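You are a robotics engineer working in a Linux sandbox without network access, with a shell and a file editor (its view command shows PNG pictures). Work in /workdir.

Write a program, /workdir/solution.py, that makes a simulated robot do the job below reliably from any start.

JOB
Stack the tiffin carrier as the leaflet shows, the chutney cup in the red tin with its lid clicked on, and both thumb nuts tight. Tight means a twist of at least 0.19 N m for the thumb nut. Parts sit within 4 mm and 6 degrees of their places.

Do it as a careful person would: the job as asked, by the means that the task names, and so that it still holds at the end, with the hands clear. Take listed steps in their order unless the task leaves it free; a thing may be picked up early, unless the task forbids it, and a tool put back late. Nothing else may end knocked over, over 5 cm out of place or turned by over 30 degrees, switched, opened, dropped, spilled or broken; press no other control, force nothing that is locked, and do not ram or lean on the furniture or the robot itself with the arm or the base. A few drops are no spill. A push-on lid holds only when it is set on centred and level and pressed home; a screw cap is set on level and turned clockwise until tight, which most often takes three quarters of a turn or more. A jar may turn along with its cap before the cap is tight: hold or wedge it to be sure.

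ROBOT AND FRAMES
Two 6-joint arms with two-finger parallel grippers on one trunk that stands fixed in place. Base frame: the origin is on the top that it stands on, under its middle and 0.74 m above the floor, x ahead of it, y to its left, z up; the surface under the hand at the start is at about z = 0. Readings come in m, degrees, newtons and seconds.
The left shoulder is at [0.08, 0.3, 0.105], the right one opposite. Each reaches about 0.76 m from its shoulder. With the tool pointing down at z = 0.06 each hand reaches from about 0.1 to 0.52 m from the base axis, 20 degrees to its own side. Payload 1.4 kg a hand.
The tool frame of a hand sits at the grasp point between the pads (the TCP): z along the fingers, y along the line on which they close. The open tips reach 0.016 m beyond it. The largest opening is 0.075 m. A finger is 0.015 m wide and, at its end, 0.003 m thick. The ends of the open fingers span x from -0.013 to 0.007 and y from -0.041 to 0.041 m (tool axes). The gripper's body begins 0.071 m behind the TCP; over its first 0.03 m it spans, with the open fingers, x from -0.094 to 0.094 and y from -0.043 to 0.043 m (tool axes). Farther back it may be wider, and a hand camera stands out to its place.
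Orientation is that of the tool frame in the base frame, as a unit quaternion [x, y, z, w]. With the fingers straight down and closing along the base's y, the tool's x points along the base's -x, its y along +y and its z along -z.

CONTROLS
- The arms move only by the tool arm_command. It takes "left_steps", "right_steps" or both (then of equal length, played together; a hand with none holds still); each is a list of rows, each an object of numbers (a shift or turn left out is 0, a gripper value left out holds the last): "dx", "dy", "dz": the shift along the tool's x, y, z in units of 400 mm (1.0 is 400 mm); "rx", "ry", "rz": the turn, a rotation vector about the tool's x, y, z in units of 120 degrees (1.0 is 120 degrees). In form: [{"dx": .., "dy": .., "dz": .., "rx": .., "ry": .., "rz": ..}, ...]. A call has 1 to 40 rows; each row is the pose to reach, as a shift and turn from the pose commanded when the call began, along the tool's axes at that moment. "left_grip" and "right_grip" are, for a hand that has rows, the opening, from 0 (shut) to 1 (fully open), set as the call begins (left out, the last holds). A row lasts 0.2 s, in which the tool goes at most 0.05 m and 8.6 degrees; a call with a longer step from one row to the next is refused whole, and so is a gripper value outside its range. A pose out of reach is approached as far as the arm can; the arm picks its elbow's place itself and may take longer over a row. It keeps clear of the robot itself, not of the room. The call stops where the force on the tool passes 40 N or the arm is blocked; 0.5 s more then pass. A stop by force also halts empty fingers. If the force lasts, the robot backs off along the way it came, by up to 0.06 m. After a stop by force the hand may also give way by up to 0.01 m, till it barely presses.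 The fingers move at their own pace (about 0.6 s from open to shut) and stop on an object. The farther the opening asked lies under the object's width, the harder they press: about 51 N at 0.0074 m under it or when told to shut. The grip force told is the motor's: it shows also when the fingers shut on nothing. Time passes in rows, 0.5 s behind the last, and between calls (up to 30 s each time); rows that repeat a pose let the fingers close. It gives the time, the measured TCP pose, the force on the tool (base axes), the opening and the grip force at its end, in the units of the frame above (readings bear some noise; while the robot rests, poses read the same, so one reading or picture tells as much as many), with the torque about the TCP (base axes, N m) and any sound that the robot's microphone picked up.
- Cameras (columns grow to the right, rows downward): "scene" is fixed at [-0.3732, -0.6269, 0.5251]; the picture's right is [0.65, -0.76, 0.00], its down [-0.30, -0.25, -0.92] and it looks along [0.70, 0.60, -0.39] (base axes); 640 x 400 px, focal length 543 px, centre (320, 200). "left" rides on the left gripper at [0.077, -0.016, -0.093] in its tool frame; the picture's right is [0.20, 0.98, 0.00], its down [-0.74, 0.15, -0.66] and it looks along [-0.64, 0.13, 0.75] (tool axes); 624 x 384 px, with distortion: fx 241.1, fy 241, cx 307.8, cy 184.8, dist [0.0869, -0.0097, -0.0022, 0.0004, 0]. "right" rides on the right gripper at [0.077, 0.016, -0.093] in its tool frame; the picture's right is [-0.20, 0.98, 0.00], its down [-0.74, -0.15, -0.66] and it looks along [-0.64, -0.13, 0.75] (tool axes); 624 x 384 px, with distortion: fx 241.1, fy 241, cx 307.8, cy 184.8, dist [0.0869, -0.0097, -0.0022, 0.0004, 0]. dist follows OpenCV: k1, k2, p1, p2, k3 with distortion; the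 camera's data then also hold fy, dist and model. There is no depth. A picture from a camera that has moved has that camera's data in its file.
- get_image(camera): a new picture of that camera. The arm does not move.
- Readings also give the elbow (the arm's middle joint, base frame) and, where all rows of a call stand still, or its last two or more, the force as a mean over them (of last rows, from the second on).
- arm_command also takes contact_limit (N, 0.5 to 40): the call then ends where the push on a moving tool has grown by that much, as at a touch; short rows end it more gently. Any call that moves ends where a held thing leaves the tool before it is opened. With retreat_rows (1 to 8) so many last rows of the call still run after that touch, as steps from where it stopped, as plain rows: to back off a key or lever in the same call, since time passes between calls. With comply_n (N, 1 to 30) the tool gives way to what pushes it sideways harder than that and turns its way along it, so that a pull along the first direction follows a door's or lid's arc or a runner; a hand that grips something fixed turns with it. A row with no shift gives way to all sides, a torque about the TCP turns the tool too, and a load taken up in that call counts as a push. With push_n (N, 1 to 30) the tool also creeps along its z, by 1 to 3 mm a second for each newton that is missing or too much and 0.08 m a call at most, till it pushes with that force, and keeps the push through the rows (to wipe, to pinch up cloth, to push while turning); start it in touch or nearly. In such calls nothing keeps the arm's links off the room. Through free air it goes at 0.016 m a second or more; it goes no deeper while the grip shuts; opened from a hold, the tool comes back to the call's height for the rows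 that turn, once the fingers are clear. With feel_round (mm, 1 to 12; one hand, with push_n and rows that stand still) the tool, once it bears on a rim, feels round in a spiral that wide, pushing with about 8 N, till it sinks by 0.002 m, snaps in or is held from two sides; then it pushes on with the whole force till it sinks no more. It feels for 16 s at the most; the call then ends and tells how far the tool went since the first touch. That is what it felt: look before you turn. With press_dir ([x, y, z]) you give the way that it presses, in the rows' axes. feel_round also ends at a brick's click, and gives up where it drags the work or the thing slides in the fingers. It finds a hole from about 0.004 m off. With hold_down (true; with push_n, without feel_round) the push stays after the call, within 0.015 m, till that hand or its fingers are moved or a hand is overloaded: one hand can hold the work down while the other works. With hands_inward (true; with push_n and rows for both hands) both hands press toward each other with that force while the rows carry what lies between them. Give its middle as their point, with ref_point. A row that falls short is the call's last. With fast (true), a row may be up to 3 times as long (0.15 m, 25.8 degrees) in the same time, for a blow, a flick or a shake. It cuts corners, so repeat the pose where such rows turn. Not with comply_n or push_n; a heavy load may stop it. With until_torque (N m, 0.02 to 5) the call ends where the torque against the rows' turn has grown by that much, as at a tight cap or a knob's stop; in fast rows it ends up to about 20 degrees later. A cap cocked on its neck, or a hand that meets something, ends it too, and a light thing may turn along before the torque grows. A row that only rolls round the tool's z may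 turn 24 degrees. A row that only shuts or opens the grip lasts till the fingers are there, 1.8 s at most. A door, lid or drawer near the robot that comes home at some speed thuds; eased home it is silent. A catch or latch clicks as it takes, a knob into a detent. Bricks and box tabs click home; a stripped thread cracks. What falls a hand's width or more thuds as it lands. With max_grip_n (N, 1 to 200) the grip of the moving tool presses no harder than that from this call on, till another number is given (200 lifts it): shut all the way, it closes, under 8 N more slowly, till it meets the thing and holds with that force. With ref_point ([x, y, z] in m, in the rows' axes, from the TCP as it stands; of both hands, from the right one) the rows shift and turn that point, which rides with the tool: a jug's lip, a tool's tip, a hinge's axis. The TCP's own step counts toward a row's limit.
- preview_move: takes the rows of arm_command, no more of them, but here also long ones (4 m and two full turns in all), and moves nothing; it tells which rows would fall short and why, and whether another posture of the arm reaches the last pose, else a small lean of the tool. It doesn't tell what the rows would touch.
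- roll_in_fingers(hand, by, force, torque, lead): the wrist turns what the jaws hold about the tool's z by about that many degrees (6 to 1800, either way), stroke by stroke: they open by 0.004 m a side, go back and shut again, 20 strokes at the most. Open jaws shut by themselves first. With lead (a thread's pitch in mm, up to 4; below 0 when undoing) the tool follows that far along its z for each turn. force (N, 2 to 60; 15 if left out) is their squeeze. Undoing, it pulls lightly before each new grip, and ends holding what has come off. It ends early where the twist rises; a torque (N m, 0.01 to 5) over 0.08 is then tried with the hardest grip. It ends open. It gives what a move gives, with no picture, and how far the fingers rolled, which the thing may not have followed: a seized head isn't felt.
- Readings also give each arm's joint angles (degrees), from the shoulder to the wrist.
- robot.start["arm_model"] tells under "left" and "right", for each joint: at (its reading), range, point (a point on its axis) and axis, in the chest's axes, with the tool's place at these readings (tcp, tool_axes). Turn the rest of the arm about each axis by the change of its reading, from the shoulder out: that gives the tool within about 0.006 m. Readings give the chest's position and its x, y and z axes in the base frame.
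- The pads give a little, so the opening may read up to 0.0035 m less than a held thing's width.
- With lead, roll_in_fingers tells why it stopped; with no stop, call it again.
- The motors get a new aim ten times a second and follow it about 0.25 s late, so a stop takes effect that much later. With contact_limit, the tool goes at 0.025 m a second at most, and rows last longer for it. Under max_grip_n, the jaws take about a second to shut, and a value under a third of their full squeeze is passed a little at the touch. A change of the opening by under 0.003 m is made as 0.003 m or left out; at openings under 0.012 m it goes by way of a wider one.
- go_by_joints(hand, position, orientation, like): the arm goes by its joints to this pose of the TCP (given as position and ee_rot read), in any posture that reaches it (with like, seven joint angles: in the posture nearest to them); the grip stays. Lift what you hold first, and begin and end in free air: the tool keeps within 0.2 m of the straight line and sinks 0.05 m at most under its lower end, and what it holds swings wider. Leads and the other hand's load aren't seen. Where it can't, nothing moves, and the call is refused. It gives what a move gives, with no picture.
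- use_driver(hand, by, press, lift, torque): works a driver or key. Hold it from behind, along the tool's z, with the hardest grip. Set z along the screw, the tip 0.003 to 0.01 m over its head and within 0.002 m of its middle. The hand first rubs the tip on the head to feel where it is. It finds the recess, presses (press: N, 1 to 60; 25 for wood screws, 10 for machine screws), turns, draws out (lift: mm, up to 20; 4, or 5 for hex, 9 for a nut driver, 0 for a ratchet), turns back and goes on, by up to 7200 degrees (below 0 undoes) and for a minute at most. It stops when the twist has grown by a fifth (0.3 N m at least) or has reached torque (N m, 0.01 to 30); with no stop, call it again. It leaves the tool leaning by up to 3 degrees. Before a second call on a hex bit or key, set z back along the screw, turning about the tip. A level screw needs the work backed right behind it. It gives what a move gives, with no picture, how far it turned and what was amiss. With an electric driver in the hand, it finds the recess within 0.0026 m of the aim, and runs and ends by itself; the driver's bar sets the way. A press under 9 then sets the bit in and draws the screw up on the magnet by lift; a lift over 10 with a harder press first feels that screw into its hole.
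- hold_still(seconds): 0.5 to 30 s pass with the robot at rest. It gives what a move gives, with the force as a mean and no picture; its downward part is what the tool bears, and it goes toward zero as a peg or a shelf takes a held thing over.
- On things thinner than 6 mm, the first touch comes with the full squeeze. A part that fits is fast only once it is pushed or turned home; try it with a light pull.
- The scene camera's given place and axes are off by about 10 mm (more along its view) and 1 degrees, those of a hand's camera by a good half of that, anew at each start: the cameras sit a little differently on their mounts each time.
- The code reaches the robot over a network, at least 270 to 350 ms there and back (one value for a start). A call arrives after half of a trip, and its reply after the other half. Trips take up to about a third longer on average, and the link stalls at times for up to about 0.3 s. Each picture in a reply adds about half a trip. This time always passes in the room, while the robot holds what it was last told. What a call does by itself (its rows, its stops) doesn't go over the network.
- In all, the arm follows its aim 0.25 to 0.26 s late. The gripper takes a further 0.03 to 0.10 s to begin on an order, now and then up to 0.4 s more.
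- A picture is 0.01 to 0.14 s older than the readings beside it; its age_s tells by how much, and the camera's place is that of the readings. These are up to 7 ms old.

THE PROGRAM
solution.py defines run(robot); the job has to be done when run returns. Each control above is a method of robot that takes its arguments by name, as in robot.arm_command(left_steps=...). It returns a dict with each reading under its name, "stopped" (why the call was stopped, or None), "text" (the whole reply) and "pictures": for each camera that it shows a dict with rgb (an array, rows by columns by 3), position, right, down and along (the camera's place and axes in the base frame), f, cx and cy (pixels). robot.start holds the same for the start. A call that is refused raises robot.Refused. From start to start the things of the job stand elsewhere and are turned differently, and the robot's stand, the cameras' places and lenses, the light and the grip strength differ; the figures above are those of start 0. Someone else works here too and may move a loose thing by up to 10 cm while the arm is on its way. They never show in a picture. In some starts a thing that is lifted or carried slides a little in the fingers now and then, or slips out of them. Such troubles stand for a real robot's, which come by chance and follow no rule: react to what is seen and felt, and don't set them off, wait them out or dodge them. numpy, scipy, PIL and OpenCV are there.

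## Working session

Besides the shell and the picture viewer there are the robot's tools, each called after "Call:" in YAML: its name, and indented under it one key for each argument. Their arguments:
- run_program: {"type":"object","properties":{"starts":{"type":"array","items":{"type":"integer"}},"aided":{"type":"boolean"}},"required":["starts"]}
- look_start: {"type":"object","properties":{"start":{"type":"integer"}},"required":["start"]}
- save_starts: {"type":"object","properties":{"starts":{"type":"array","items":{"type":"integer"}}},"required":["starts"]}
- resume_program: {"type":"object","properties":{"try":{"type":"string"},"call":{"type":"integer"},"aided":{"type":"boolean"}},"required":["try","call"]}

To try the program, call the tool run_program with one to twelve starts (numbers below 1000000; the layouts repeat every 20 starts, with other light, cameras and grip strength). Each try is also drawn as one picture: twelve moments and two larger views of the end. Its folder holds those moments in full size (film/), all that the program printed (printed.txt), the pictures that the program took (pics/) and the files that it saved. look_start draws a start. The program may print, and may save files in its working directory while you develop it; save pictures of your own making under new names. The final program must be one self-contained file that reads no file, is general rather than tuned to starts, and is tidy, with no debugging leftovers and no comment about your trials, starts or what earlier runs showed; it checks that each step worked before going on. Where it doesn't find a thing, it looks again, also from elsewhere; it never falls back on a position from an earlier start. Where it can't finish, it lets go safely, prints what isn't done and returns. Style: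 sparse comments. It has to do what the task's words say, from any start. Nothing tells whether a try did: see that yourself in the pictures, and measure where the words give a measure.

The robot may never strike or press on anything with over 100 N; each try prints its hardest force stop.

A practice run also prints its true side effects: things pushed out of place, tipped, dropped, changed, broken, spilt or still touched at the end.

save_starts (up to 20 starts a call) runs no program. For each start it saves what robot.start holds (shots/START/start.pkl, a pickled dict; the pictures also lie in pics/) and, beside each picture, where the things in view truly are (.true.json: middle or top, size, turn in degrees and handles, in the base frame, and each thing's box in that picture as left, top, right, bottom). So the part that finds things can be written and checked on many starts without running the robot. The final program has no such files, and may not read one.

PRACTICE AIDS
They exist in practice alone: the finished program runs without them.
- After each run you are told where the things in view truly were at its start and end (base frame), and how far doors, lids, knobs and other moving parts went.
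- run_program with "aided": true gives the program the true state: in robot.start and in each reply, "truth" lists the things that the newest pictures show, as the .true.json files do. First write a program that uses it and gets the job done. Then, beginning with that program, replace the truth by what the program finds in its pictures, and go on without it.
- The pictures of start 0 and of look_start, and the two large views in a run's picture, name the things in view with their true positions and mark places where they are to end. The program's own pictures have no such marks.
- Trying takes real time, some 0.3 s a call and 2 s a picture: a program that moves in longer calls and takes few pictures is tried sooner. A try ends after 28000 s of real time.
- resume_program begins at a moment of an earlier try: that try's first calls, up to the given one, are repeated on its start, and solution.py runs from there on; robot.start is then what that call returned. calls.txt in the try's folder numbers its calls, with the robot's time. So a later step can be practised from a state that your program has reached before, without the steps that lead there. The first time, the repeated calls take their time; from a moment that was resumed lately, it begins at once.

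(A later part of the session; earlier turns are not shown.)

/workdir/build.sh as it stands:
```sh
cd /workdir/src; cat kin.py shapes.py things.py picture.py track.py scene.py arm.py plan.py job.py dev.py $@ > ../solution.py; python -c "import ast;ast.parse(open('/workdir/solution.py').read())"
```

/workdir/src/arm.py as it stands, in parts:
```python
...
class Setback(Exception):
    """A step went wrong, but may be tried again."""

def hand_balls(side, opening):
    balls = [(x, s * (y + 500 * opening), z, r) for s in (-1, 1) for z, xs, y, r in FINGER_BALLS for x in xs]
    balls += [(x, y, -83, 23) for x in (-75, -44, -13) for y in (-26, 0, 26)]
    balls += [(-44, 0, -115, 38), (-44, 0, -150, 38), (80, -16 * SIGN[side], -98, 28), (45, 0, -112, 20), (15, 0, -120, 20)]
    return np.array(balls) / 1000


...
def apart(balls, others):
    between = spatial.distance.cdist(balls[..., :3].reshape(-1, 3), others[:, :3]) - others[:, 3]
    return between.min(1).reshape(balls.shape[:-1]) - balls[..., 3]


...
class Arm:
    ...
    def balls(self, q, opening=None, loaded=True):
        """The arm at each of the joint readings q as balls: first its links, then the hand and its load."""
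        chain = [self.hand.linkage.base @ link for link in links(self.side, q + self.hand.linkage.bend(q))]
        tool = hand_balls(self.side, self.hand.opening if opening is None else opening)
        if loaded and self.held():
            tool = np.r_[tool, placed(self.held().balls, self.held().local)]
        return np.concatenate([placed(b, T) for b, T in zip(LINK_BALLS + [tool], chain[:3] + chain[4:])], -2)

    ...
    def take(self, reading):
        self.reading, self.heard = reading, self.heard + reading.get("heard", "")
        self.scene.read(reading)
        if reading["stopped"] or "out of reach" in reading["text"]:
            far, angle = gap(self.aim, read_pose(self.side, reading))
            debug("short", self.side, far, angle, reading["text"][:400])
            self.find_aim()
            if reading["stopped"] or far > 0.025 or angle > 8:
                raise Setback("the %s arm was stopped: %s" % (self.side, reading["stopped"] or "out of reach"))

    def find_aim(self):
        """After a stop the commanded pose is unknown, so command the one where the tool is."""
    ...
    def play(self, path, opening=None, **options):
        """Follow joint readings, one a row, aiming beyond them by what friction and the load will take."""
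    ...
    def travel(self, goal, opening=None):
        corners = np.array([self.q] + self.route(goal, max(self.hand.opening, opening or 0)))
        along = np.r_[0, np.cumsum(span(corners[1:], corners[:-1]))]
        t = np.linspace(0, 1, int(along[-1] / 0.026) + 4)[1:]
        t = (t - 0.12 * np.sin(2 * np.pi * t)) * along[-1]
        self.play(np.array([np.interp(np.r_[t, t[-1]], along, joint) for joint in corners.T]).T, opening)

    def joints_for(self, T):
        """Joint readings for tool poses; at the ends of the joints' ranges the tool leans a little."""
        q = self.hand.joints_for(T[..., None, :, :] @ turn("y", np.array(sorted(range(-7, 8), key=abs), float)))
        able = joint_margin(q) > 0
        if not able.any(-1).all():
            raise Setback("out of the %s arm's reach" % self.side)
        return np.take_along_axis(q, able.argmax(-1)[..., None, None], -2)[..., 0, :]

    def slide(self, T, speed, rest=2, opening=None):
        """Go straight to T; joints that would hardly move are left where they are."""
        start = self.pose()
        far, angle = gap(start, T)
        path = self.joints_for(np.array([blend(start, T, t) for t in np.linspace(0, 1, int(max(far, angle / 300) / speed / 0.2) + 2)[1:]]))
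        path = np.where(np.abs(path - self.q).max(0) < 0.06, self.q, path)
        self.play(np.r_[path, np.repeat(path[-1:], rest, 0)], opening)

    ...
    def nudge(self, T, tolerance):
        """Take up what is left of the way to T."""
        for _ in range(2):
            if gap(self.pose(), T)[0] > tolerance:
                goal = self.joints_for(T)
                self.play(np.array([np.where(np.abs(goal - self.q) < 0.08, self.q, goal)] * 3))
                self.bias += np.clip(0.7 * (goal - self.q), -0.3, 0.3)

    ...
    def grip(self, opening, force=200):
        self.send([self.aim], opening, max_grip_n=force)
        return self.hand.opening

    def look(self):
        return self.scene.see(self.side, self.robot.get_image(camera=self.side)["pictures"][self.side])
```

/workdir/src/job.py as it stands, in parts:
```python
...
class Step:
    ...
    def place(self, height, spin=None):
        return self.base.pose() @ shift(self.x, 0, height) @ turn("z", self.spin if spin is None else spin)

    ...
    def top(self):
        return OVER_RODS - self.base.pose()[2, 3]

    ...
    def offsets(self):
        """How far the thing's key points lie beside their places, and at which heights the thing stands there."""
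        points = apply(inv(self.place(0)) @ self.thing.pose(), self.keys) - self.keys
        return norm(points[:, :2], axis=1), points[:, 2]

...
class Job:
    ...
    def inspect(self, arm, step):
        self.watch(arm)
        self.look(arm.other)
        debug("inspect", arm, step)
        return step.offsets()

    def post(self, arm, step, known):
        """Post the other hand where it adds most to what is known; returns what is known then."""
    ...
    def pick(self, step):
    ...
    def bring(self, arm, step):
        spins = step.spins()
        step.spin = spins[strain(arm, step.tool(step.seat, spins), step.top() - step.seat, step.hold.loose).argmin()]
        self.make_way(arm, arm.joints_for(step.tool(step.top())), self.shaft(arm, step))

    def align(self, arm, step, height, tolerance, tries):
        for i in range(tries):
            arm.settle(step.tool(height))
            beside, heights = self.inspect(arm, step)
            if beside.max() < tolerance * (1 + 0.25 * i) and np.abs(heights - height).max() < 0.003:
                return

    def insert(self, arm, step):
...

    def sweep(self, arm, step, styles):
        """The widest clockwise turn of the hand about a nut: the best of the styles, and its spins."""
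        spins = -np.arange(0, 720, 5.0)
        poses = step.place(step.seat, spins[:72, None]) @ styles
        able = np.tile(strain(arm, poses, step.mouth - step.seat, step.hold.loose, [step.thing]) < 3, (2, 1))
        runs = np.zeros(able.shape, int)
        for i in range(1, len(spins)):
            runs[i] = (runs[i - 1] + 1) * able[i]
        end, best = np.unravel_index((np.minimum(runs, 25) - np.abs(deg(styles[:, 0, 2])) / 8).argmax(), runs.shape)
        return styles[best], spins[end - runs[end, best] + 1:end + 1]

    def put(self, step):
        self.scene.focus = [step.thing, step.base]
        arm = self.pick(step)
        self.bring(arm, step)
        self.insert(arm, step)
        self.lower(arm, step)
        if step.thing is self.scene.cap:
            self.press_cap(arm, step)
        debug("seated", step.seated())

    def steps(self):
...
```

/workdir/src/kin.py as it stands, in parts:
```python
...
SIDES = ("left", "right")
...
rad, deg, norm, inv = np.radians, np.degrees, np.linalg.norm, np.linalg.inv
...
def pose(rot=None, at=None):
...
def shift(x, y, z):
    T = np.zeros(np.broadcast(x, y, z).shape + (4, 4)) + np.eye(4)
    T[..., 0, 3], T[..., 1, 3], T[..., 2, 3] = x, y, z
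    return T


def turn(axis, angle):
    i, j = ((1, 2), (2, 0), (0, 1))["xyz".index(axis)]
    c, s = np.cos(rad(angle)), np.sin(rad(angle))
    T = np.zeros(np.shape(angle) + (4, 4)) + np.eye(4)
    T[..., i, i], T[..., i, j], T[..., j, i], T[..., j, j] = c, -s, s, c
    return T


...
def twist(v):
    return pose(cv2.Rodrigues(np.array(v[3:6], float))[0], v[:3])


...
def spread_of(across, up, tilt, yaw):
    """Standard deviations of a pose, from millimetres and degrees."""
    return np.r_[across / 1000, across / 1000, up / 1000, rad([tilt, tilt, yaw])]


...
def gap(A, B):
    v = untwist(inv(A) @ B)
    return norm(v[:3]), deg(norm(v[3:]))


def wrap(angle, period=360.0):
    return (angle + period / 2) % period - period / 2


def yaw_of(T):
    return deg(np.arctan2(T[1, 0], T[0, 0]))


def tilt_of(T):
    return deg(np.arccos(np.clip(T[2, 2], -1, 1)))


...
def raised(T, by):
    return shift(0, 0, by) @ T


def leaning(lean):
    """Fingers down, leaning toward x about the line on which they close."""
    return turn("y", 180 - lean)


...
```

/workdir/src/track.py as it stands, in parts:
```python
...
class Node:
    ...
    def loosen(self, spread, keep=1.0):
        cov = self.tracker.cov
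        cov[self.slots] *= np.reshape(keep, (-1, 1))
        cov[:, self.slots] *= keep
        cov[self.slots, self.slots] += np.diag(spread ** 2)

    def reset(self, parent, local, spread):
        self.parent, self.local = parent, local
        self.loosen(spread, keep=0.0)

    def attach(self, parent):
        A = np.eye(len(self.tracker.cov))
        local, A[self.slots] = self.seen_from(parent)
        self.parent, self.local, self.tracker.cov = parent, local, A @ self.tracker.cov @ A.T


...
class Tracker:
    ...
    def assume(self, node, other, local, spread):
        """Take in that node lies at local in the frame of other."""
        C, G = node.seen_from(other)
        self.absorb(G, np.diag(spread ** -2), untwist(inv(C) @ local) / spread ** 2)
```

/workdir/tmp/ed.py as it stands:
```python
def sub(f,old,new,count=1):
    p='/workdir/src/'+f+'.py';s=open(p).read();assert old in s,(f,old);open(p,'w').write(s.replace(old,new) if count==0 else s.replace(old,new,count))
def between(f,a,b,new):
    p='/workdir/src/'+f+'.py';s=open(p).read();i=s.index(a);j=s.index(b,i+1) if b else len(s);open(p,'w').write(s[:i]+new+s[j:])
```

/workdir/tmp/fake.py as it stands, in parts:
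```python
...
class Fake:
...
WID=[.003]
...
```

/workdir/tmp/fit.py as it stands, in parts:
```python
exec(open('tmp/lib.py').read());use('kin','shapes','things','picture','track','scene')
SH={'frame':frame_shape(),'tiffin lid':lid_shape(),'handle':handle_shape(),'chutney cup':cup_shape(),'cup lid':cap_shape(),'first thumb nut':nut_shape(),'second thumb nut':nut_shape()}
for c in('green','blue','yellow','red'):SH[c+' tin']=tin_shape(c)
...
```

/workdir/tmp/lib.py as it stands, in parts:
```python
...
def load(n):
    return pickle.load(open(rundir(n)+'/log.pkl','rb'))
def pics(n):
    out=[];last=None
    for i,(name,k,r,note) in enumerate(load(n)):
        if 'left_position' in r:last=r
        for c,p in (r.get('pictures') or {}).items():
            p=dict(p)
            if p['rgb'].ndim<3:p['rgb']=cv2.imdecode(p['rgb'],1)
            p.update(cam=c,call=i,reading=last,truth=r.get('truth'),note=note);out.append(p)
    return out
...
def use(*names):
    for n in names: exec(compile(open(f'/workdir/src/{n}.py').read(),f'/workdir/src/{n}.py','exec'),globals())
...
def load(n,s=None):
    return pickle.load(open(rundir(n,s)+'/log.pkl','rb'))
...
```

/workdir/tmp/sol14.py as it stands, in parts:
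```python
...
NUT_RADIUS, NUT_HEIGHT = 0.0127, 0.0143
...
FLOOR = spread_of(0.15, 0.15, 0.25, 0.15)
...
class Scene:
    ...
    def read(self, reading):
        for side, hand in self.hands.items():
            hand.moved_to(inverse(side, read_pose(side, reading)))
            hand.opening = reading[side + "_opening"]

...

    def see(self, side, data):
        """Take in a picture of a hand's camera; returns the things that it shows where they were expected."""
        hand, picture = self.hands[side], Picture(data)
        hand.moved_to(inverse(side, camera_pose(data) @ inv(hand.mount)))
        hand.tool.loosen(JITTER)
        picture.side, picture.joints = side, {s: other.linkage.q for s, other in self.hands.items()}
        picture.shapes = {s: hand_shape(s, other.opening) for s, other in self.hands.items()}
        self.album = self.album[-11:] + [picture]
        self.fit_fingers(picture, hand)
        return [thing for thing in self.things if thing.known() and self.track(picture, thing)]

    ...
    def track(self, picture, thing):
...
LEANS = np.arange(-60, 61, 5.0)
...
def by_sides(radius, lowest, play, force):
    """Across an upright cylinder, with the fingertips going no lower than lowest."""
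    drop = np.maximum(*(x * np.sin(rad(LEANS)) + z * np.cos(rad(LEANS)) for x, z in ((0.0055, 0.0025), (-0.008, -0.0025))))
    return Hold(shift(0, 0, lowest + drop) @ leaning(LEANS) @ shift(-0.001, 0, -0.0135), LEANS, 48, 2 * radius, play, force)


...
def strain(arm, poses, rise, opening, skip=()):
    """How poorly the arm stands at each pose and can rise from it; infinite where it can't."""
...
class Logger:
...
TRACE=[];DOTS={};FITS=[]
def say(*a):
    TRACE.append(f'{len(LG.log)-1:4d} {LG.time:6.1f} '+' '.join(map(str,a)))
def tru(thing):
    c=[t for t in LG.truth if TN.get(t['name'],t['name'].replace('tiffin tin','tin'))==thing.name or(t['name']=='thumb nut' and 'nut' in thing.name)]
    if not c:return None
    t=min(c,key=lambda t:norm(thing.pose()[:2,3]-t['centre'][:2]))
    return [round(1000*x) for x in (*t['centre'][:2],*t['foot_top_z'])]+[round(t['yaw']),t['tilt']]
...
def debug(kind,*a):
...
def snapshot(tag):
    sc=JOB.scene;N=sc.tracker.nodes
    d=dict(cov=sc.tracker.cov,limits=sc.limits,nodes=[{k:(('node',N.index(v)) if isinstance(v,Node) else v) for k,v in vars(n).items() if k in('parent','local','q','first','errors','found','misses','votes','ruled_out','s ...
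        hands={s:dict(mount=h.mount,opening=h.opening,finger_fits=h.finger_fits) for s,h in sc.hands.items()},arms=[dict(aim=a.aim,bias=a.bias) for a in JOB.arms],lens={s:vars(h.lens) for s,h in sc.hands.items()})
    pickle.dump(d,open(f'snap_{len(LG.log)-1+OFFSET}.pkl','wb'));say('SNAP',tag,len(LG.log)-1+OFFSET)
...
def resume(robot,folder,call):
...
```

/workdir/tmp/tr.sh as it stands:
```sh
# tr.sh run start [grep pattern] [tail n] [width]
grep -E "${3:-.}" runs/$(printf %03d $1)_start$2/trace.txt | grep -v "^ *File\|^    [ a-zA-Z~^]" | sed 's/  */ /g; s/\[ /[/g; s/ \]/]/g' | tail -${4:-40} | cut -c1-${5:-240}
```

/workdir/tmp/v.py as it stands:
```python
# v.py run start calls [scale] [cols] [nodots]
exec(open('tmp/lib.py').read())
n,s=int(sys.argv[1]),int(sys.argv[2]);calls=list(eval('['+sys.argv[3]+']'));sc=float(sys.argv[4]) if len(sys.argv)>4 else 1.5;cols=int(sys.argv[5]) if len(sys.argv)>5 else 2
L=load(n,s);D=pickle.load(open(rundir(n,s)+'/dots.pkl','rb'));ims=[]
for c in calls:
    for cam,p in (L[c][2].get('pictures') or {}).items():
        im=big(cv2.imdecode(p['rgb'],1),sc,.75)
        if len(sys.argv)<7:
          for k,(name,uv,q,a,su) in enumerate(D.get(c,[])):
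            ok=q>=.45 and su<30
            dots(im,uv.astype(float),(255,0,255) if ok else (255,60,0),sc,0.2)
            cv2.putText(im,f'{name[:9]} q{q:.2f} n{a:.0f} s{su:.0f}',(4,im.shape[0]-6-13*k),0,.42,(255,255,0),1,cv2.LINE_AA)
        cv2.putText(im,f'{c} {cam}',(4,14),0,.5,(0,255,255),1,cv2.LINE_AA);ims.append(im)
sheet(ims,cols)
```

```bash
cd /workdir && export OMP_NUM_THREADS=1; python - <<'E'
import sys;sys.path.insert(0,'tmp')
from ed import *
sub('arm','''def hand_balls(''','''class Dropped(Exception):
    """The thing in the hand has left it."""


def hand_balls(''')
sub('arm','''            self.find_aim()
            if reading["stopped"] or''','''            self.find_aim()
            if "left the tool" in (reading["stopped"] or ""):
                raise Dropped()
            if reading["stopped"] or''')
sub('dev',"and 'nut' in thing.name)]","and 'nut' in thing.name)]")
sub('dev',"t=min(c,key=lambda t:norm(thing.pose()[:2,3]-t['centre'][:2]))","t=min(c,key=lambda t:norm(thing.pose()[:3,3]-t['centre']))")
E
cat > src/x4.py <<'E'

def main(robot):
    job=resume(robot,FOLDER,CALL);sc=job.scene;S=job.steps();step=S[8]
    for a in job.arms:a.bias*=0
    step.hold.awkward=np.abs(LEANS-35)*4;step.hold.force=30
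    for nut in sc.nuts:
        step.thing=nut;sc.focus=[nut,sc.frame]
        try:
            arm=job.pick(step)
            style,spins=job.sweep(arm,step,inv(nut.local)[None]);say('note sweep',spins[0],spins[-1])
            step.spins=lambda:spins[1:2]
            job.bring(arm,step)
            break
        except Dropped:
            say('note dropped');nut.found=False;nut.reset(None,np.eye(4),FLOOR)
    poised=step.mouth+.005;known=job.post(arm,step,None)
    job.align(arm,step,step.top(),.003,3);job.align(arm,step,poised,.0015,2)
    known=job.post(arm,step,known);job.inspect(arm,step);job.align(arm,step,poised,.0005,5)
    snapshot('poised')
    for d in(.002,.006):
        arm.slide(raised(arm.pose(),step.mouth-d-step.offsets()[1].mean()),.008);nut.loosen(spread_of(.5,1,1,0));job.inspect(arm,step)
    snapshot('nut on')
    h=step.offsets()[1][0];local=nut.local
    def path(h,sp):return arm.joints_for(step.place(h,sp)@inv(local))
    def wr():r=arm.reading;return np.array(r[arm.side+'_contact_force']),np.array2string(np.array(r[arm.side+'_torque']),precision=2),r[arm.side+'_opening'],r[arm.side+'_grip_force']
    sp=spins[1:]
    for i in range(STROKES):
        if i:arm.grip(0,15)
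        p=path(h-.002*(i<3),sp);arm.play(np.r_[p,[p[-1]]*2]);say('note turned',i,*wr())
        if i==0:nut.attach(sc.frame)
        arm.grip(.036)
        nut.loosen(spread_of(.3,1,.3,0));sc.frame.loosen(spread_of(2,0,0,1.5))
        p=path(h,sp[::-1]);arm.play(np.r_[p,[p[-1]]*2]);job.look(arm)
        if i<4 or i%4==0:job.look(arm.other)
        debug('inspect',arm,step);h=step.offsets()[1][0]
        arm.nudge(step.place(h,sp[0])@inv(local),.001)
    snapshot('end')
FOLDER,CALL,STROKES='014_start5',424,12
E
sh build.sh x4.py
```

```text
(no output)
```

Call:
resume_program:
  try: "014_start5"
  call: 424
  aided: true

```text
start 5: the program ran to its end; ended at 1320 s after 127 calls; force stops 0; side effects: none; picture: runs/016_start5/film.png
truly, at the start (base frame, m): tiffin frame middle [0.286, -0.025, 0.106], turned -11.0 degrees; green tiffin tin middle [0.395, -0.395, 0.028], turned -84.0 degrees; blue tiffin tin middle [0.226, 0.269, 0.029], turned 157.0 degrees; yellow tiffin tin middle [0.246, -0.221, 0.028], turned -91.0 degrees; red tiffin tin middle [0.392, 0.27, 0.028], turned -84.0 degrees; chutney cup middle [0.445, 0.116, 0.016], turned -10.0 degrees; tiffin lid middle [0.39, -0.217, 0.017], turned -92.0 degrees; tiffin handle middle [0.251, -0.399, 0.025], turned -80.0 degrees; chutney cup lid middle [0.343, 0.142, 0.009], turned -73.0 degrees; thumb nut middle [0.27, 0.135, 0.011], turned -90.0 degrees; thumb nut middle [0.213, 0.135, 0.011], turned -90.0 degrees; large tiffin tray middle [0.32, -0.307, 0.006], turned -88.0 degrees; small tiffin tray middle [0.32, 0.225, 0.006], turned -90.0 degrees; tiffin leaflet middle [0.586, 0.263, 0.133], turned -89.0 degrees
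truly, at the end (base frame, m): tiffin frame middle [0.29, -0.024, 0.106], turned -5.0 degrees; green tiffin tin middle [0.289, -0.025, 0.029], turned -6.0 degrees; blue tiffin tin middle [0.29, -0.024, 0.071], turned 176.0 degrees; yellow tiffin tin middle [0.291, -0.025, 0.113], turned -5.0 degrees; red tiffin tin middle [0.289, -0.026, 0.155], turned 174.0 degrees; tiffin lid middle [0.29, -0.025, 0.186], turned -5.0 degrees; tiffin handle middle [0.291, -0.026, 0.219], turned -5.0 degrees; thumb nut middle [0.27, 0.135, 0.011], turned -90.0 degrees; thumb nut middle [0.224, -0.019, 0.212], turned 51.0 degrees; large tiffin tray middle [0.32, -0.307, 0.006], turned -88.0 degrees; small tiffin tray middle [0.32, 0.225, 0.006], turned -90.0 degrees; tiffin leaflet middle [0.586, 0.263, 0.133], turned -89.0 degrees
```

```bash
cd /workdir; sh tmp/tr.sh 16 5 'note|inspect|lifted|short|TEXT|SNAP|jump|unseen' 60 215 | sed 's/first thumb nut//; s/sd \[[^]]*\]//'
```

```text
 10 1033.3 lifted left  off [1.4 -0.5 1.4 0.4 -0.5 -0.4] lean 35 open 25.7 [211.8 137.2 82. -0.2 1.6] [212, 137, 80, 95, -90, 0]
 10 1033.3 note sweep -25.0 -135.0
 15 1051.3 inspect  rel [1. -1.6 222.3 -0.4 0.6 0.1]  keys [1.9 222.3] | est [232.6 -14.3 223.2 -39.4 1.4] [228, -13, 222, 237, -129, 1] | base [295.5 -22.6 0.1 -9.5 0.7] [
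 18 1056.8 inspect  rel [-0.6 -0.7 217.6 0. -0.1 -0.1]  keys [0.9 217.6] | est [231.8 -12.5 218.5 -39.6 0.6] [227, -11, 217, 232, -130, 1] | base [295.4 -22.5 0.1 -9.5 0.7]
 21 1061.9 inspect  rel [-0.4 -0.2 217.9 -0.2 -0.2 -0.1]  keys [0.4 217.9] | est [232.4 -12.4 218.8 -39.6 0.7] [228, -11, 218, 232, -129, 1] | base [295.5 -22.6 0.1 -9.5 0.
 24 1067.7 inspect  rel [-0.6 0.4 216.9 -0.3 -0. 0.3]  keys [0.7 216.9] | est [232.6 -11.7 217.7 -39.2 0.8] [228, -10, 216, 231, -129, 1] | base [295.5 -22.6 0.1 -9.5 0.7] 
 27 1073.5 inspect  rel [-0.7 -0.5 217.6 0.2 -0.1 0.2]  keys [0.9 217.6] | est [231.9 -12.4 218.5 -39.3 0.5] [227, -11, 217, 232, -129, 1] | base [295.5 -22.6 0.1 -9.5 0.7]
 30 1079.2 inspect  rel [-0.9 0. 218. 0. -0.3 -0.]  keys [0.9 218.] | est [232.2 -11.9 218.8 -39.5 0.4] [228, -10, 217, 232, -129, 1] | base [295.6 -22.6 0.1 -9.5 0.6] [294
 33 1085.0 inspect  rel [-0.8 -1.1 217.6 -0.3 0.2 0.1]  keys [1.4 217.6] | est [231.5 -12.8 218.5 -39.4 1.] [227, -11, 217, 232, -129, 0] | base [295.6 -22.6 0.1 -9.5 0.7] 
 36 1090.7 inspect  rel [-0.1 -0.3 218. 0.1 0. 0.1]  keys [0.3 218.] | est [232.6 -12.6 218.9 -39.4 0.7] [228, -11, 217, 232, -129, 1] | base [295.6 -22.7 0.1 -9.5 0.6] [29
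 36 1090.7 SNAP poised 460
 39 1095.1 inspect  rel [-0.4 -0.4 212.2 -0.3 -0.5 0.]  keys [0.6 212.2] | est [232.1 -12.5 213.1 -39.4 0.5] [228, -11, 211, 226, -129, 1] | base [295.5 -22.7 0.1 -9.5 0.6]
 42 1099.3 inspect  rel [0.1 0.3 209. -0.6 -0.2 0.]  keys [0.3 209.] | est [232.8 -12.3 209.9 -39.4 0.9] [229, -11, 208, 223, -127, 0] | base [295.4 -22.7 0.1 -9.5 0.6] [29
 42 1099.3 SNAP nut on 466
 43 1107.1 note turned 0 [-3.5 1.8 -4.4] [0.01 -0.09 0.03] 0.0257 29.3
 47 1114.1 inspect  rel [0.2 -0.2 208.7 -0. -0.7 -105.1]  keys [0.3 208.7] | est [232.2 -12.3 209.5 -144.9 0.8] [229, -11, 208, 222, 130, 0] | base [295.1 -22.7 0.2 -9.9 0.
 51 1126.7 note turned 1 [-3.6 2.2 -0.3] [0.06 -0.05 0.08] 0.0254 9.1
 55 1133.7 inspect  rel [0.2 -0.1 208.3 -0.2 -0.5 -105.1]  keys [0.3 208.3] | est [232.1 -12.2 209.2 -145. 0.8] [229, -11, 208, 222, 29, 0] | base [294.9 -22.7 0.2 -9.9 0.6
 59 1146.1 note turned 2 [-4.5 2. -4.3] [0.04 -0.08 0.09] 0.0254 13.7
 63 1152.9 inspect  rel [0.2 0. 208. -0.3 -0.5 -105.1]  keys [0.2 208.] | est [231.5 -12.4 208.9 -144.8 0.9] [229, -11, 207, 222, -76, 0] | base [294.2 -22.8 0.2 -9.7 0.6] 
 67 1165.4 note turned 3 [-3.9 1.8 -1.2] [0.05 -0.06 0.07] 0.0254 12.7
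 71 1172.4 inspect  rel [0.2 0.1 207.7 -0.4 -0.5 -105.1]  keys [0.3 207.7] | est [231.3 -12.9 208.6 -144.5 1.] [229, -11, 207, 221, 177, 0] | base [294. -23.1 0.2 -9.5 0.6]
 74 1183.5 note turned 4 [-3.7 1.5 -0.9] [0.04 -0.05 0.09] 0.0257 14.5
 78 1190.4 inspect  rel [0.2 0.1 207.4 -0.5 -0.5 -105.1]  keys [0.2 207.4] | est [230.3 -14.6 208.3 -143.5 1.] [227, -13, 207, 221, 70, 0] | base [293.2 -23.7 0.2 -8.5 0.6]
 82 1202.7 note turned 5 [-4. 2.6 -0.1] [-0.04 -0.05 0.12] 0.0257 10.9
 85 1209.7 inspect  rel [0.1 0.1 207.1 -0.5 -0.4 -105.]  keys [0.2 207.1] | est [229.8 -15.2 207.9 -143.4 1.1] [227, -13, 206, 221, -37, 0] | base [292.9 -24.3 0.2 -8.4 0.6
 89 1221.2 note turned 6 [-4.8 1.6 -0.3] [0.01 -0.12 0.07] 0.0257 13.9
 92 1228.2 inspect  rel [-0. 0.1 206.7 -0.5 -0.4 -105.]  keys [0.1 206.7] | est [229.4 -15.7 207.6 -143.1 1.1] [227, -14, 206, 221, -143, 0] | base [292.6 -24.5 0.2 -8. 0.6
 95 1238.2 note turned 7 [-3.6 2.3 0.1] [0.05 -0.12 0.07] 0.0261 12.3
 98 1245.2 inspect  rel [-0.1 0.1 206.5 -0.6 -0.4 -105.]  keys [0.1 206.5] | est [228.4 -16.9 207.4 -142.2 1.1] [226, -15, 206, 220, 111, 0] | base [291.8 -24.7 0.2 -7.2 0.
 102 1256.7 note turned 8 [-4.3 2.5 0.] [-0.01 -0.14 0.08] 0.0261 11.4
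 106 1263.5 inspect  rel [0.1 0.3 206.2 -0.6 -0.4 -105.]  keys [0.3 206.2] | est [227.5 -18.7 207.1 -140.8 1.1] [225, -18, 205, 220, 5, 0] | base [290.9 -25. 0.2 -5.8 0.6] 
 110 1275.8 note turned 9 [-3.7 2.7 -0.4] [0. -0.03 0.11] 0.0265 10.2
 113 1282.6 inspect  rel [-0. 0.3 205.8 -0.6 -0.3 -105.]  keys [0.3 205.8] | est [227.2 -19.4 206.7 -140.8 1.1] [225, -18, 205, 220, -101, 0] | base [290.7 -25.7 0.2 -5.8 0
 116 1292.5 note turned 10 [-4.4 1.3 0.6] [0.05 -0.05 0.14] 0.0265 11.2
 119 1299.2 inspect  rel [-0.1 0.3 205.6 -0.7 -0.3 -105.]  keys [0.3 205.6] | est [226.5 -20.2 206.5 -140.3 1.1] [224, -19, 205, 219, 155, 0] | base [290.2 -26. 0.2 -5.3 0.
 123 1310.5 note turned 11 [-3.8 2.4 -0.3] [0.05 -0.05 0.1] 0.0261 13.8
 126 1317.5 inspect  rel [-0.2 0.2 205.3 -0.7 -0.3 -105.]  keys [0.3 205.3] | est [226.4 -20.1 206.2 -140.2 1.1] [224, -19, 205, 219, 51, 0] | base [290.2 -25.8 0.2 -5.2 0.
 127 1320.0 SNAP end 551
```

```bash
cd /workdir && export OMP_NUM_THREADS=1
cat tmp/fake.py; python - <<'E'
import pickle
L=pickle.load(open('runs/016_start5/log.pkl','rb'))
t=0
for i in range(84,104):
    n,k,r,_=L[i]
    print(i,n,r.get('time_s'),len(k.get('left_steps',[])),k.get('left_grip'),k.get('max_grip_n'),r.get('left_opening'),r.get('left_grip_force'))
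E
```

```text
# fake.py layouts... : control flow and planning with an ideal arm and no pictures
exec(open('tmp/lib.py').read());use('kin','shapes','things','picture','track','scene','arm','plan','job','dev')
import os,json
LAY=pickle.load(open('tmp/layouts.pkl','rb'))
class Fake:
    Refused=KeyError
    def __init__(s,start):s.start=start;s.r={k:v for k,v in start.items() if k!='pictures'};s.aim={h:read_pose(h,start) for h in SIDES};s.r.update(text='',stopped=None);s.t=0
    def arm_command(s,**k):
        for h in SIDES:
            if h+'_steps' in k:
                rows=k[h+'_steps'];assert 1<=len(rows)<=40;s.t+=.2*len(rows)+.8;q=inverse(h,read_pose(h,s.r))
                for row in rows:
                    T=s.aim[h]@twist(np.array([row.get(c,0) for c in('dx','dy','dz','rx','ry','rz')])*np.repeat([.4,rad(120)],3));a=inverse(h,T);assert np.isfinite(a).all()
                    q=np.clip(q,a-LAG,a+LAG)
                s.aim[h]=T;T=forward(h,q);s.r[h+'_position']=T[:3,3];s.r[h+'_ee_rot']=Rotation.from_matrix(T[:3,:3]).as_quat()
                if h+'_grip' in k:
                    o=k[h+'_grip']*.075;s.r[h+'_opening']=o if o or 'max_grip_n' not in k else WID[0]
        return dict(s.r,time_s=s.t,text='click')
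WID=[.003]
def look(arm):
    LG._r.t+=.4;return list(arm.scene.things)
Arm.look=look
for l in eval('['+sys.argv[1]+']'):
    TRACE.clear();t0=time.time();LG=Logger(Fake(pickle.load(open(f'shots/{l}/start.pkl','rb'))));JOB=Job(LG);sc=JOB.scene;nuts=list(sc.nuts)
    for t in (LAY[l].values() if isinstance(LAY[l],dict) else LAY[l]):
        n=TN.get(t['name'],t['name'].replace('tiffin tin','tin'));th=nuts.pop(0) if n=='thumb nut' else next((x for x in sc.things if x.name==n),None)
        if th:th.local=standing(*t['centre'][:2],th.floor,t['yaw']);th.found=True
    for a in JOB.arms:a.play(line(a.q,a.rest,.03))
    sc.fence();JOB.survey=lambda:None
    def snapshot(tag):WID[0]=next(s.hold.width for s in JOB.steps() if s.thing.name==tag)
    try:JOB.run()
    except Exception:print('  !',repr(sys.exception()),[f'{f.name}:{f.lineno}' for f in traceback.extract_tb(sys.exception().__traceback__)[2:]])
    print(l,f'sim {LG._r.t:.0f}s cpu {time.time()-t0:.0f}s',[x.split(None,2)[2][:70] for x in TRACE if 'setback' in x or 'way' in x or 'seated False' in x],' '.join(x.split('[')[1][:-1].replace('np.float64','').replace('(','').replace(')','').replace(', ','/') for x in TRACE if 'choose' in x),'| doubt',' '.join(x.split('doubt ')[1][:4] for x in TRACE if 'vantage' in x))
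    open(f'tmp/fake_{l}.txt','w').write('\n'.join(TRACE))
84 arm_command 1209.7 24 None None 0.0359 0.0
85 get_image None 0 None None None None
86 arm_command 1212.2 3 None None 0.0359 0.1
87 arm_command 1213.7 3 None None 0.0359 0.0
88 arm_command 1215.5 1 0.0 15 0.0261 9.3
89 arm_command 1221.2 24 None None 0.0257 13.9
90 arm_command 1222.5 1 0.48 200 0.0359 0.1
91 arm_command 1228.2 24 None None 0.0359 0.1
92 get_image None 0 None None None None
93 arm_command 1230.7 3 None None 0.0359 0.0
94 arm_command 1232.5 1 0.0 15 0.0261 13.1
95 arm_command 1238.2 24 None None 0.0261 12.3
96 arm_command 1239.5 1 0.48 200 0.0359 0.2
97 arm_command 1245.2 24 None None 0.0359 0.2
98 get_image None 0 None None None None
99 arm_command 1247.7 3 None None 0.0359 0.0
100 arm_command 1249.2 3 None None 0.0359 0.0
101 arm_command 1251.0 1 0.0 15 0.0261 11.9
102 arm_command 1256.7 24 None None 0.0261 11.4
103 arm_command 1257.8 1 0.48 200 0.0363 0.1
```

```bash
cd /workdir && export OMP_NUM_THREADS=1; python tmp/v.py 16 5 45,46,54,55 1 2 2>&1 | tail -3; python - <<'E'
import pickle
L=pickle.load(open('runs/016_start5/log.pkl','rb'))
print([(i,k['camera']) for i,(n,k,r,_) in enumerate(L) if n=='get_image' and 30<i<60])
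E
```

```text
[(32, 'left'), (33, 'right'), (35, 'left'), (36, 'right'), (38, 'left'), (39, 'right'), (41, 'left'), (42, 'right'), (46, 'left'), (47, 'right'), (54, 'left'), (55, 'right')]
```

```bash
cd /workdir && export OMP_NUM_THREADS=1; python tmp/v.py 16 5 35,36,46,47 1.2 2 2>&1 | tail -3
```

```text
(no output)
```

View /workdir/tmp/a.png

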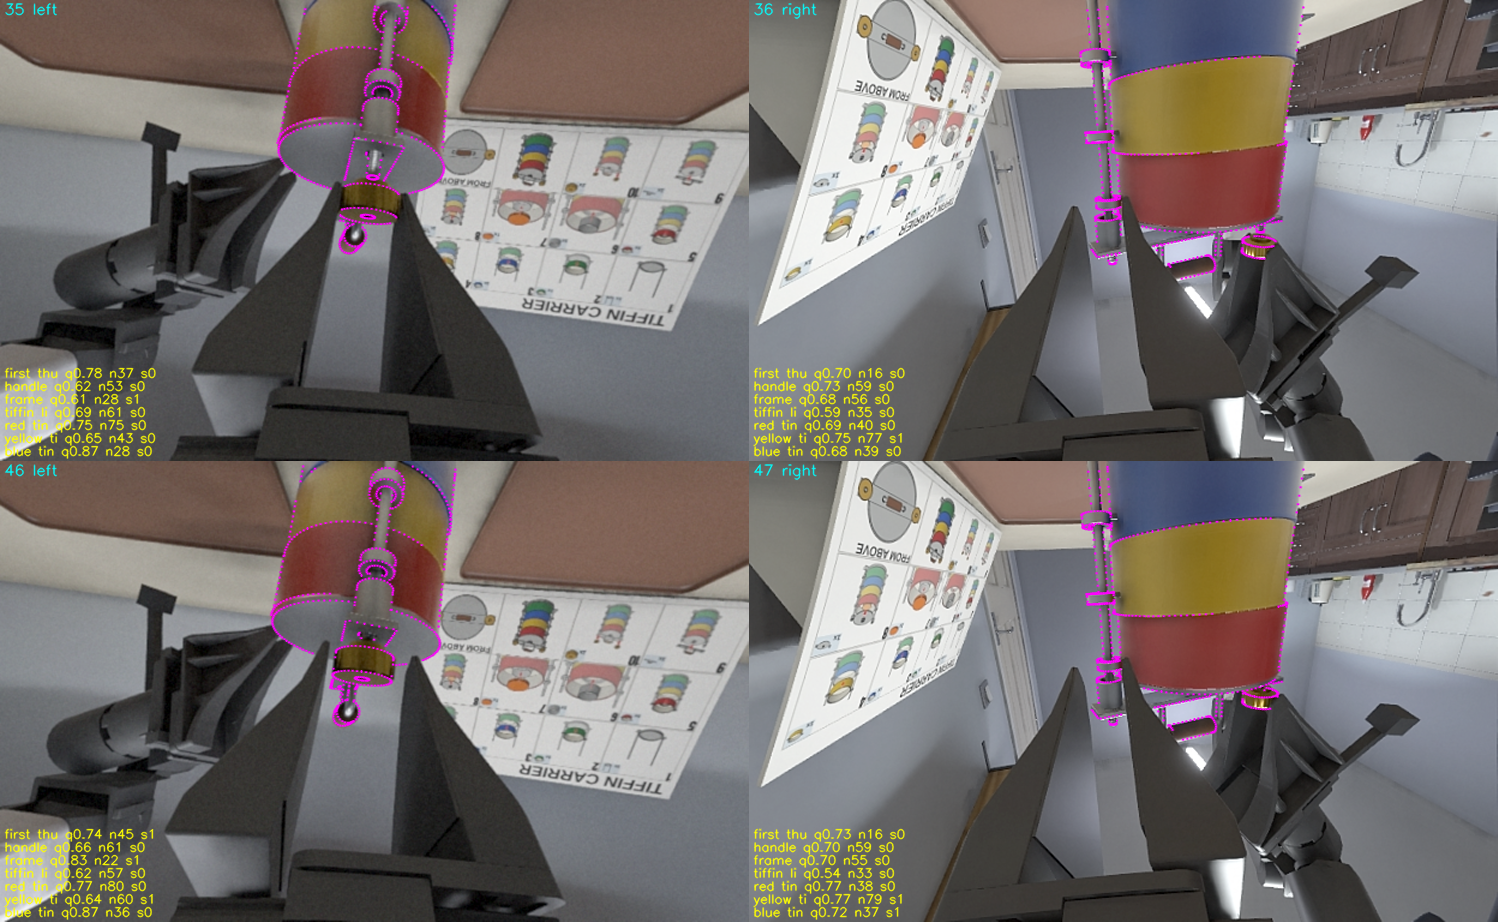

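```bash
cd /workdir && export OMP_NUM_THREADS=1; python - <<'E'
import sys;sys.path.insert(0,'tmp')
from ed import *
sub('arm','''class Dropped(Exception):''','''class Stopped(Setback):
    """A call ended early, at a touch or a twist."""


class Dropped(Exception):''')
sub('arm','''            if reading["stopped"] or far > 0.025 or angle > 8:
                raise Setback("the %s arm was stopped: %s" % (self.side, reading["stopped"] or "out of reach"))''','''            if reading["stopped"]:
                raise Stopped("the %s arm was stopped: %s" % (self.side, reading["stopped"]))
            if far > 0.025 or angle > 8:
                raise Setback("out of the %s arm's reach" % self.side)''')
sub('arm','''    def look(self):
        return self.scene.see(self.side, self.robot.get_image(camera=self.side)["pictures"][self.side])''','''    def look(self, things=None):
        return self.scene.see(self.side, self.robot.get_image(camera=self.side)["pictures"][self.side], things or self.scene.things)''')
sub('scene','def see(self, side, data):','def see(self, side, data, things):')
sub('scene','return [thing for thing in self.things if thing.known() and self.track(picture, thing)]','return [thing for thing in things if thing.known() and self.track(picture, thing)]')
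between('job','    def sweep(self','    def put(self','''    def sweep(self, arm, step, styles):
        """The widest clockwise turn of the hand about a nut: its worth, the best of the styles, and its spins."""
        spins = -np.arange(0, 720, 5.0)
        poses = step.place(step.seat, spins[:72, None]) @ styles
        able = np.tile(strain(arm, poses, step.mouth - step.seat, step.hold.loose, [step.thing]) < 3, (2, 1))
        runs = np.zeros(able.shape, int)
        for i in range(1, len(spins)):
            runs[i] = (runs[i - 1] + 1) * able[i]
        worth = np.minimum(runs, 26) - np.abs(deg(styles[:, 0, 2])) / 8
        end, best = np.unravel_index(worth.argmax(), runs.shape)
        return worth.max(), styles[best], spins[end - runs[end, best] + 1:end + 1]

    def stroke(self, arm, step, style, spins, height, opening, rate=7, **options):
        """Set the fingers to the opening, then turn the hand about the rod from the first of the spins to the last."""
        shares = np.cumsum(np.r_[0, 0, 0.5, np.ones(int(abs(spins[-1] - spins[0]) / rate)), 0.5, 0])
        poses = step.place(height, spins[0] + (spins[-1] - spins[0]) * shares / shares[-1]) @ style
        arm.play(arm.joints_for(poses), opening, **options)

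''')
E
cat > src/x4.py <<'E'

def steady(job,arm,step,avoid):
    sc=job.scene;lean,tilt=(a.ravel() for a in np.meshgrid(np.arange(-80,81,10.),np.arange(-80,81,10.)))
    styles=shift(0,0,.034)@turn('x',tilt)@leaning(lean)@shift(.002,0,-.008)
    poses=(sc.handle.pose()@turn('z',np.array([0,180.])[:,None])@styles).reshape(-1,4,4)
    cost=strain(arm,poses,0.0,.032,[sc.handle])+strain(arm,poses@shift(0,0,-.04),0.,.032,[sc.handle]);ok=np.flatnonzero(np.isfinite(cost))
    room=apart(arm.balls(arm.hand.joints_for(poses[ok]),.032),avoid).min(1)
    k=(cost[ok]+((.04-room).clip(0)/.01)**2).argmin();say('note steady',len(ok),cost[ok][k],room[k],lean[ok[k]%len(lean)],tilt[ok[k]%len(lean)])
    grasp=inv(sc.handle.pose())@poses[ok[k]]
    arm.travel(arm.joints_for(poses[ok[k]]@shift(0,0,-.04)),.032);job.look(arm)
    arm.slide(sc.handle.pose()@grasp@shift(0,0,-.015),.04);job.look(arm)
    arm.slide(sc.handle.pose()@grasp,.03);arm.nudge(sc.handle.pose()@grasp,.001)
    say('note steady open',arm.grip(0,20))
def main(robot):
    job=resume(robot,FOLDER,CALL);sc=job.scene;S=job.steps();step=S[8]
    for a in job.arms:a.bias*=0
    step.hold.awkward=np.abs(LEANS-35)*4;step.hold.force=30
    for nut in sc.nuts:
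        step.thing=nut;sc.focus=[nut,sc.frame]
        try:
            arm=job.pick(step)
            _,style,spins=job.sweep(arm,step,inv(nut.local)[None]);say('note sweep',spins[0],spins[-1])
            step.spins=lambda:spins[1:2]
            job.bring(arm,step)
            break
        except Dropped:
            say('note dropped');nut.found=False;nut.reset(None,np.eye(4),FLOOR)
    poised=step.mouth+.005;known=job.post(arm,step,None)
    job.align(arm,step,step.top(),.003,3);job.align(arm,step,poised,.0015,2)
    known=job.post(arm,step,known);job.inspect(arm,step);job.align(arm,step,poised,.0008,3)
    arm.slide(raised(arm.pose(),step.mouth-.006-step.offsets()[1].mean()),.008);nut.loosen(spread_of(.5,1,1,0));job.inspect(arm,step)
    h=step.offsets()[1][0];near=[nut,sc.handle,sc.lid,sc.tins[3]]
    def wr():r=arm.reading;return np.array(r[arm.side+'_contact_force']),np.array2string(np.array(r[arm.side+'_torque']),precision=2),r[arm.side+'_opening'],r[arm.side+'_grip_force'],r.get('heard','')
    def state(tag,*a):
        sc.frame.loosen(spread_of(1,0,0,1));nut.loosen(spread_of(0,.2,0,0));arm.look(near)
        say('note',tag,*a,f'h {step.offsets()[1][0]*1000:.1f}',tru(nut),tru(sc.frame))
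    job.stroke(arm,step,inv(nut.local),spins[1:],h-.002,None,5)
    nut.attach(sc.frame);sc.tracker.assume(nut,sc.frame,shift(step.x,0,h)@turn('z',yaw_of(nut.local)),spread_of(.2,5,.5,50))
    end=spins[-1];arm.grip(.038)
    _,style,spins=job.sweep(arm,step,by_sides(NUT_RADIUS,.0035,.006,15).poses[0]);say('note sweep',spins[0],spins[-1],180-tilt_of(style))
    arm.slide(step.place(h,spins[-1])@style,.05,0);stops=0
    for i in range(40):
        rate=5 if 6<=i<12 else 7
        job.stroke(arm,step,style,[end if stops else spins[-1],spins[0]],max(h,step.seat),.038,rate,max_grip_n=200)
        state('back',i,f'off {gap(arm.pose(),step.place(max(h,step.seat),spins[0])@style)[0]*1000:.1f}');h=step.offsets()[1][0]
        if stops and h<step.seat+.001 or h<step.seat-.0008:break
        arm.nudge(step.place(h,spins[0])@style,.002);stops=0
        try:job.stroke(arm,step,style,spins,h,.0237,rate,until_torque=.15);say('note   turned',*wr())
        except Stopped as e:
            stops=1;end=spins[0]+wrap(yaw_of(inv(step.place(0,spins[0]))@arm.pose()@inv(style)));say('note   stop',e,end,*wr())
    snapshot('seated')
    def probe(force,n):
        mid=spins[len(spins)//2]+15
        arm.grip(.038);arm.slide(step.place(step.seat,mid)@style,.06);state('before',force);arm.nudge(step.place(step.seat,mid)@style,.001)
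        arm.grip(0,force);P=step.place(step.seat,mid);q0=arm.q
        for k in range(1,n+1):
            arm.play(arm.joints_for(P@turn('z',-3.*k+np.array([2,1,0,0,0.]))@style));w=wr()
            got=yaw_of(inv(P)@arm.pose()@inv(style))
            if k%2==0:robot.get_image(camera=arm.side)
            say('note   probe',force,-3*k,f'{got:.1f}',*w,*((tru(nut)[4],tru(sc.frame)) if k%2==0 else()))
            if abs(arm.reading[arm.side+'_torque'][2])>LIMIT[0]:break
        arm.grip(.038);sc.frame.loosen(spread_of(5,0,0,5));state('after',force)
        return mid
    LIMIT=[.7];probe(8,6);mid=probe(15,6)
    arm.slide(step.place(step.seat,mid)@style,.06)
    steady(job,arm.other,step,arm.balls(arm.joints_for(step.place(step.seat,mid-np.array([0,15,30.]))@style),.038).reshape(-1,4))
    LIMIT=[1.5]
    for f in(8,15,25,50):probe(f,8)
FOLDER,CALL='014_start5',424
E
sh build.sh x4.py
```

```text
(no output)
```

```bash
cd /workdir && export OMP_NUM_THREADS=1; cat > tmp/fakeres.py <<'E'
# fakeres.py xfile : dry run of a resume experiment with the ideal arm
src=open('tmp/fake.py').read();exec(src[:src.index("for l in eval")]);use(sys.argv[1])
Arm.look=lambda arm,things=None:list(arm.scene.things)
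def snapshot(tag):pass
def tru(t):return [0]*6
Fake.get_image=lambda s,**k:dict(text='')
n=int(FOLDER[:3]);st=int(FOLDER.split('start')[1]);L=load(n,st);r=[x[2] for x in L if 'left_position' in x[2]][-1]
F=Fake(r);d=pickle.load(open(f'runs/{FOLDER}/snap_{CALL}.pkl','rb'));F.aim={h:a['aim'] for h,a in zip(SIDES,d['arms'])};WID[0]=.0255
LG=Logger(F)
try:main(LG)
except Exception:traceback.print_exc(limit=-5)
print('\n'.join(x[:150] for x in TRACE if 'sweep' in x or 'steady' in x or 'setback' in x));print(F.t)
E
python tmp/fakeres.py x4
```

```text
   8   31.4 note sweep -30.0 -135.0
  19   72.8 note sweep -350.0 -470.0 45.0
 171  606.6 note steady 95 0.0 0.03609598621083188 0.0 80.0
 177  622.0 note steady open 0.0255
704.9999999999969
```

Call:
resume_program:
  try: "014_start5"
  call: 424
  aided: true

```text
start 5: the program ran to its end; ended at 1314 s after 86 calls; force stops 0; side effects: none; picture: runs/017_start5/film.png
truly, at the start (base frame, m): tiffin frame middle [0.286, -0.025, 0.106], turned -11.0 degrees; green tiffin tin middle [0.395, -0.395, 0.028], turned -84.0 degrees; blue tiffin tin middle [0.226, 0.269, 0.029], turned 157.0 degrees; yellow tiffin tin middle [0.246, -0.221, 0.028], turned -91.0 degrees; red tiffin tin middle [0.392, 0.27, 0.028], turned -84.0 degrees; chutney cup middle [0.445, 0.116, 0.016], turned -10.0 degrees; tiffin lid middle [0.39, -0.217, 0.017], turned -92.0 degrees; tiffin handle middle [0.251, -0.399, 0.025], turned -80.0 degrees; chutney cup lid middle [0.343, 0.142, 0.009], turned -73.0 degrees; thumb nut middle [0.27, 0.135, 0.011], turned -90.0 degrees; thumb nut middle [0.213, 0.135, 0.011], turned -90.0 degrees; large tiffin tray middle [0.32, -0.307, 0.006], turned -88.0 degrees; small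 tiffin tray middle [0.32, 0.225, 0.006], turned -90.0 degrees; tiffin leaflet middle [0.586, 0.263, 0.133], turned -89.0 degrees
truly, at the end (base frame, m): tiffin frame middle [0.275, -0.019, 0.106], turned -18.0 degrees; green tiffin tin middle [0.275, -0.019, 0.029], turned -20.0 degrees; blue tiffin tin middle [0.275, -0.018, 0.071], turned 162.0 degrees; yellow tiffin tin middle [0.276, -0.019, 0.113], turned -19.0 degrees; red tiffin tin middle [0.275, -0.019, 0.155], turned 161.0 degrees; tiffin lid middle [0.276, -0.018, 0.186], turned -19.0 degrees; tiffin handle middle [0.276, -0.019, 0.219], turned -19.0 degrees; thumb nut middle [0.27, 0.135, 0.011], turned -90.0 degrees; thumb nut middle [0.213, 0.001, 0.21], turned -127.0 degrees; large tiffin tray middle [0.32, -0.307, 0.006], turned -88.0 degrees; small tiffin tray middle [0.32, 0.225, 0.006], turned -90.0 degrees
Traceback (most recent call last):
  File "solution.py", line 1708, in run
    try: main(LG)
         ~~~~^^^^
  File "solution.py", line 1779, in main
    try:job.stroke(arm,step,style,spins,h,.0237,rate,until_torque=.15);say('note   turned',*wr())
        ~~~~~~~~~~^^^^^^^^^^^^^^^^^^^^^^^^^^^^^^^^^^^^^^^^^^^^^^^^^^^^
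  File "solution.py", line 1621, in stroke
    arm.play(arm.joints_for(poses), opening, **options)
             ~~~~~~~~~~~~~~^^^^^^^
  File "solution.py", line 1206, in joints_for
    raise Setback("out of the %s arm's reach" % self.side)
<run_path>.Setback: out of the left arm's reach
```

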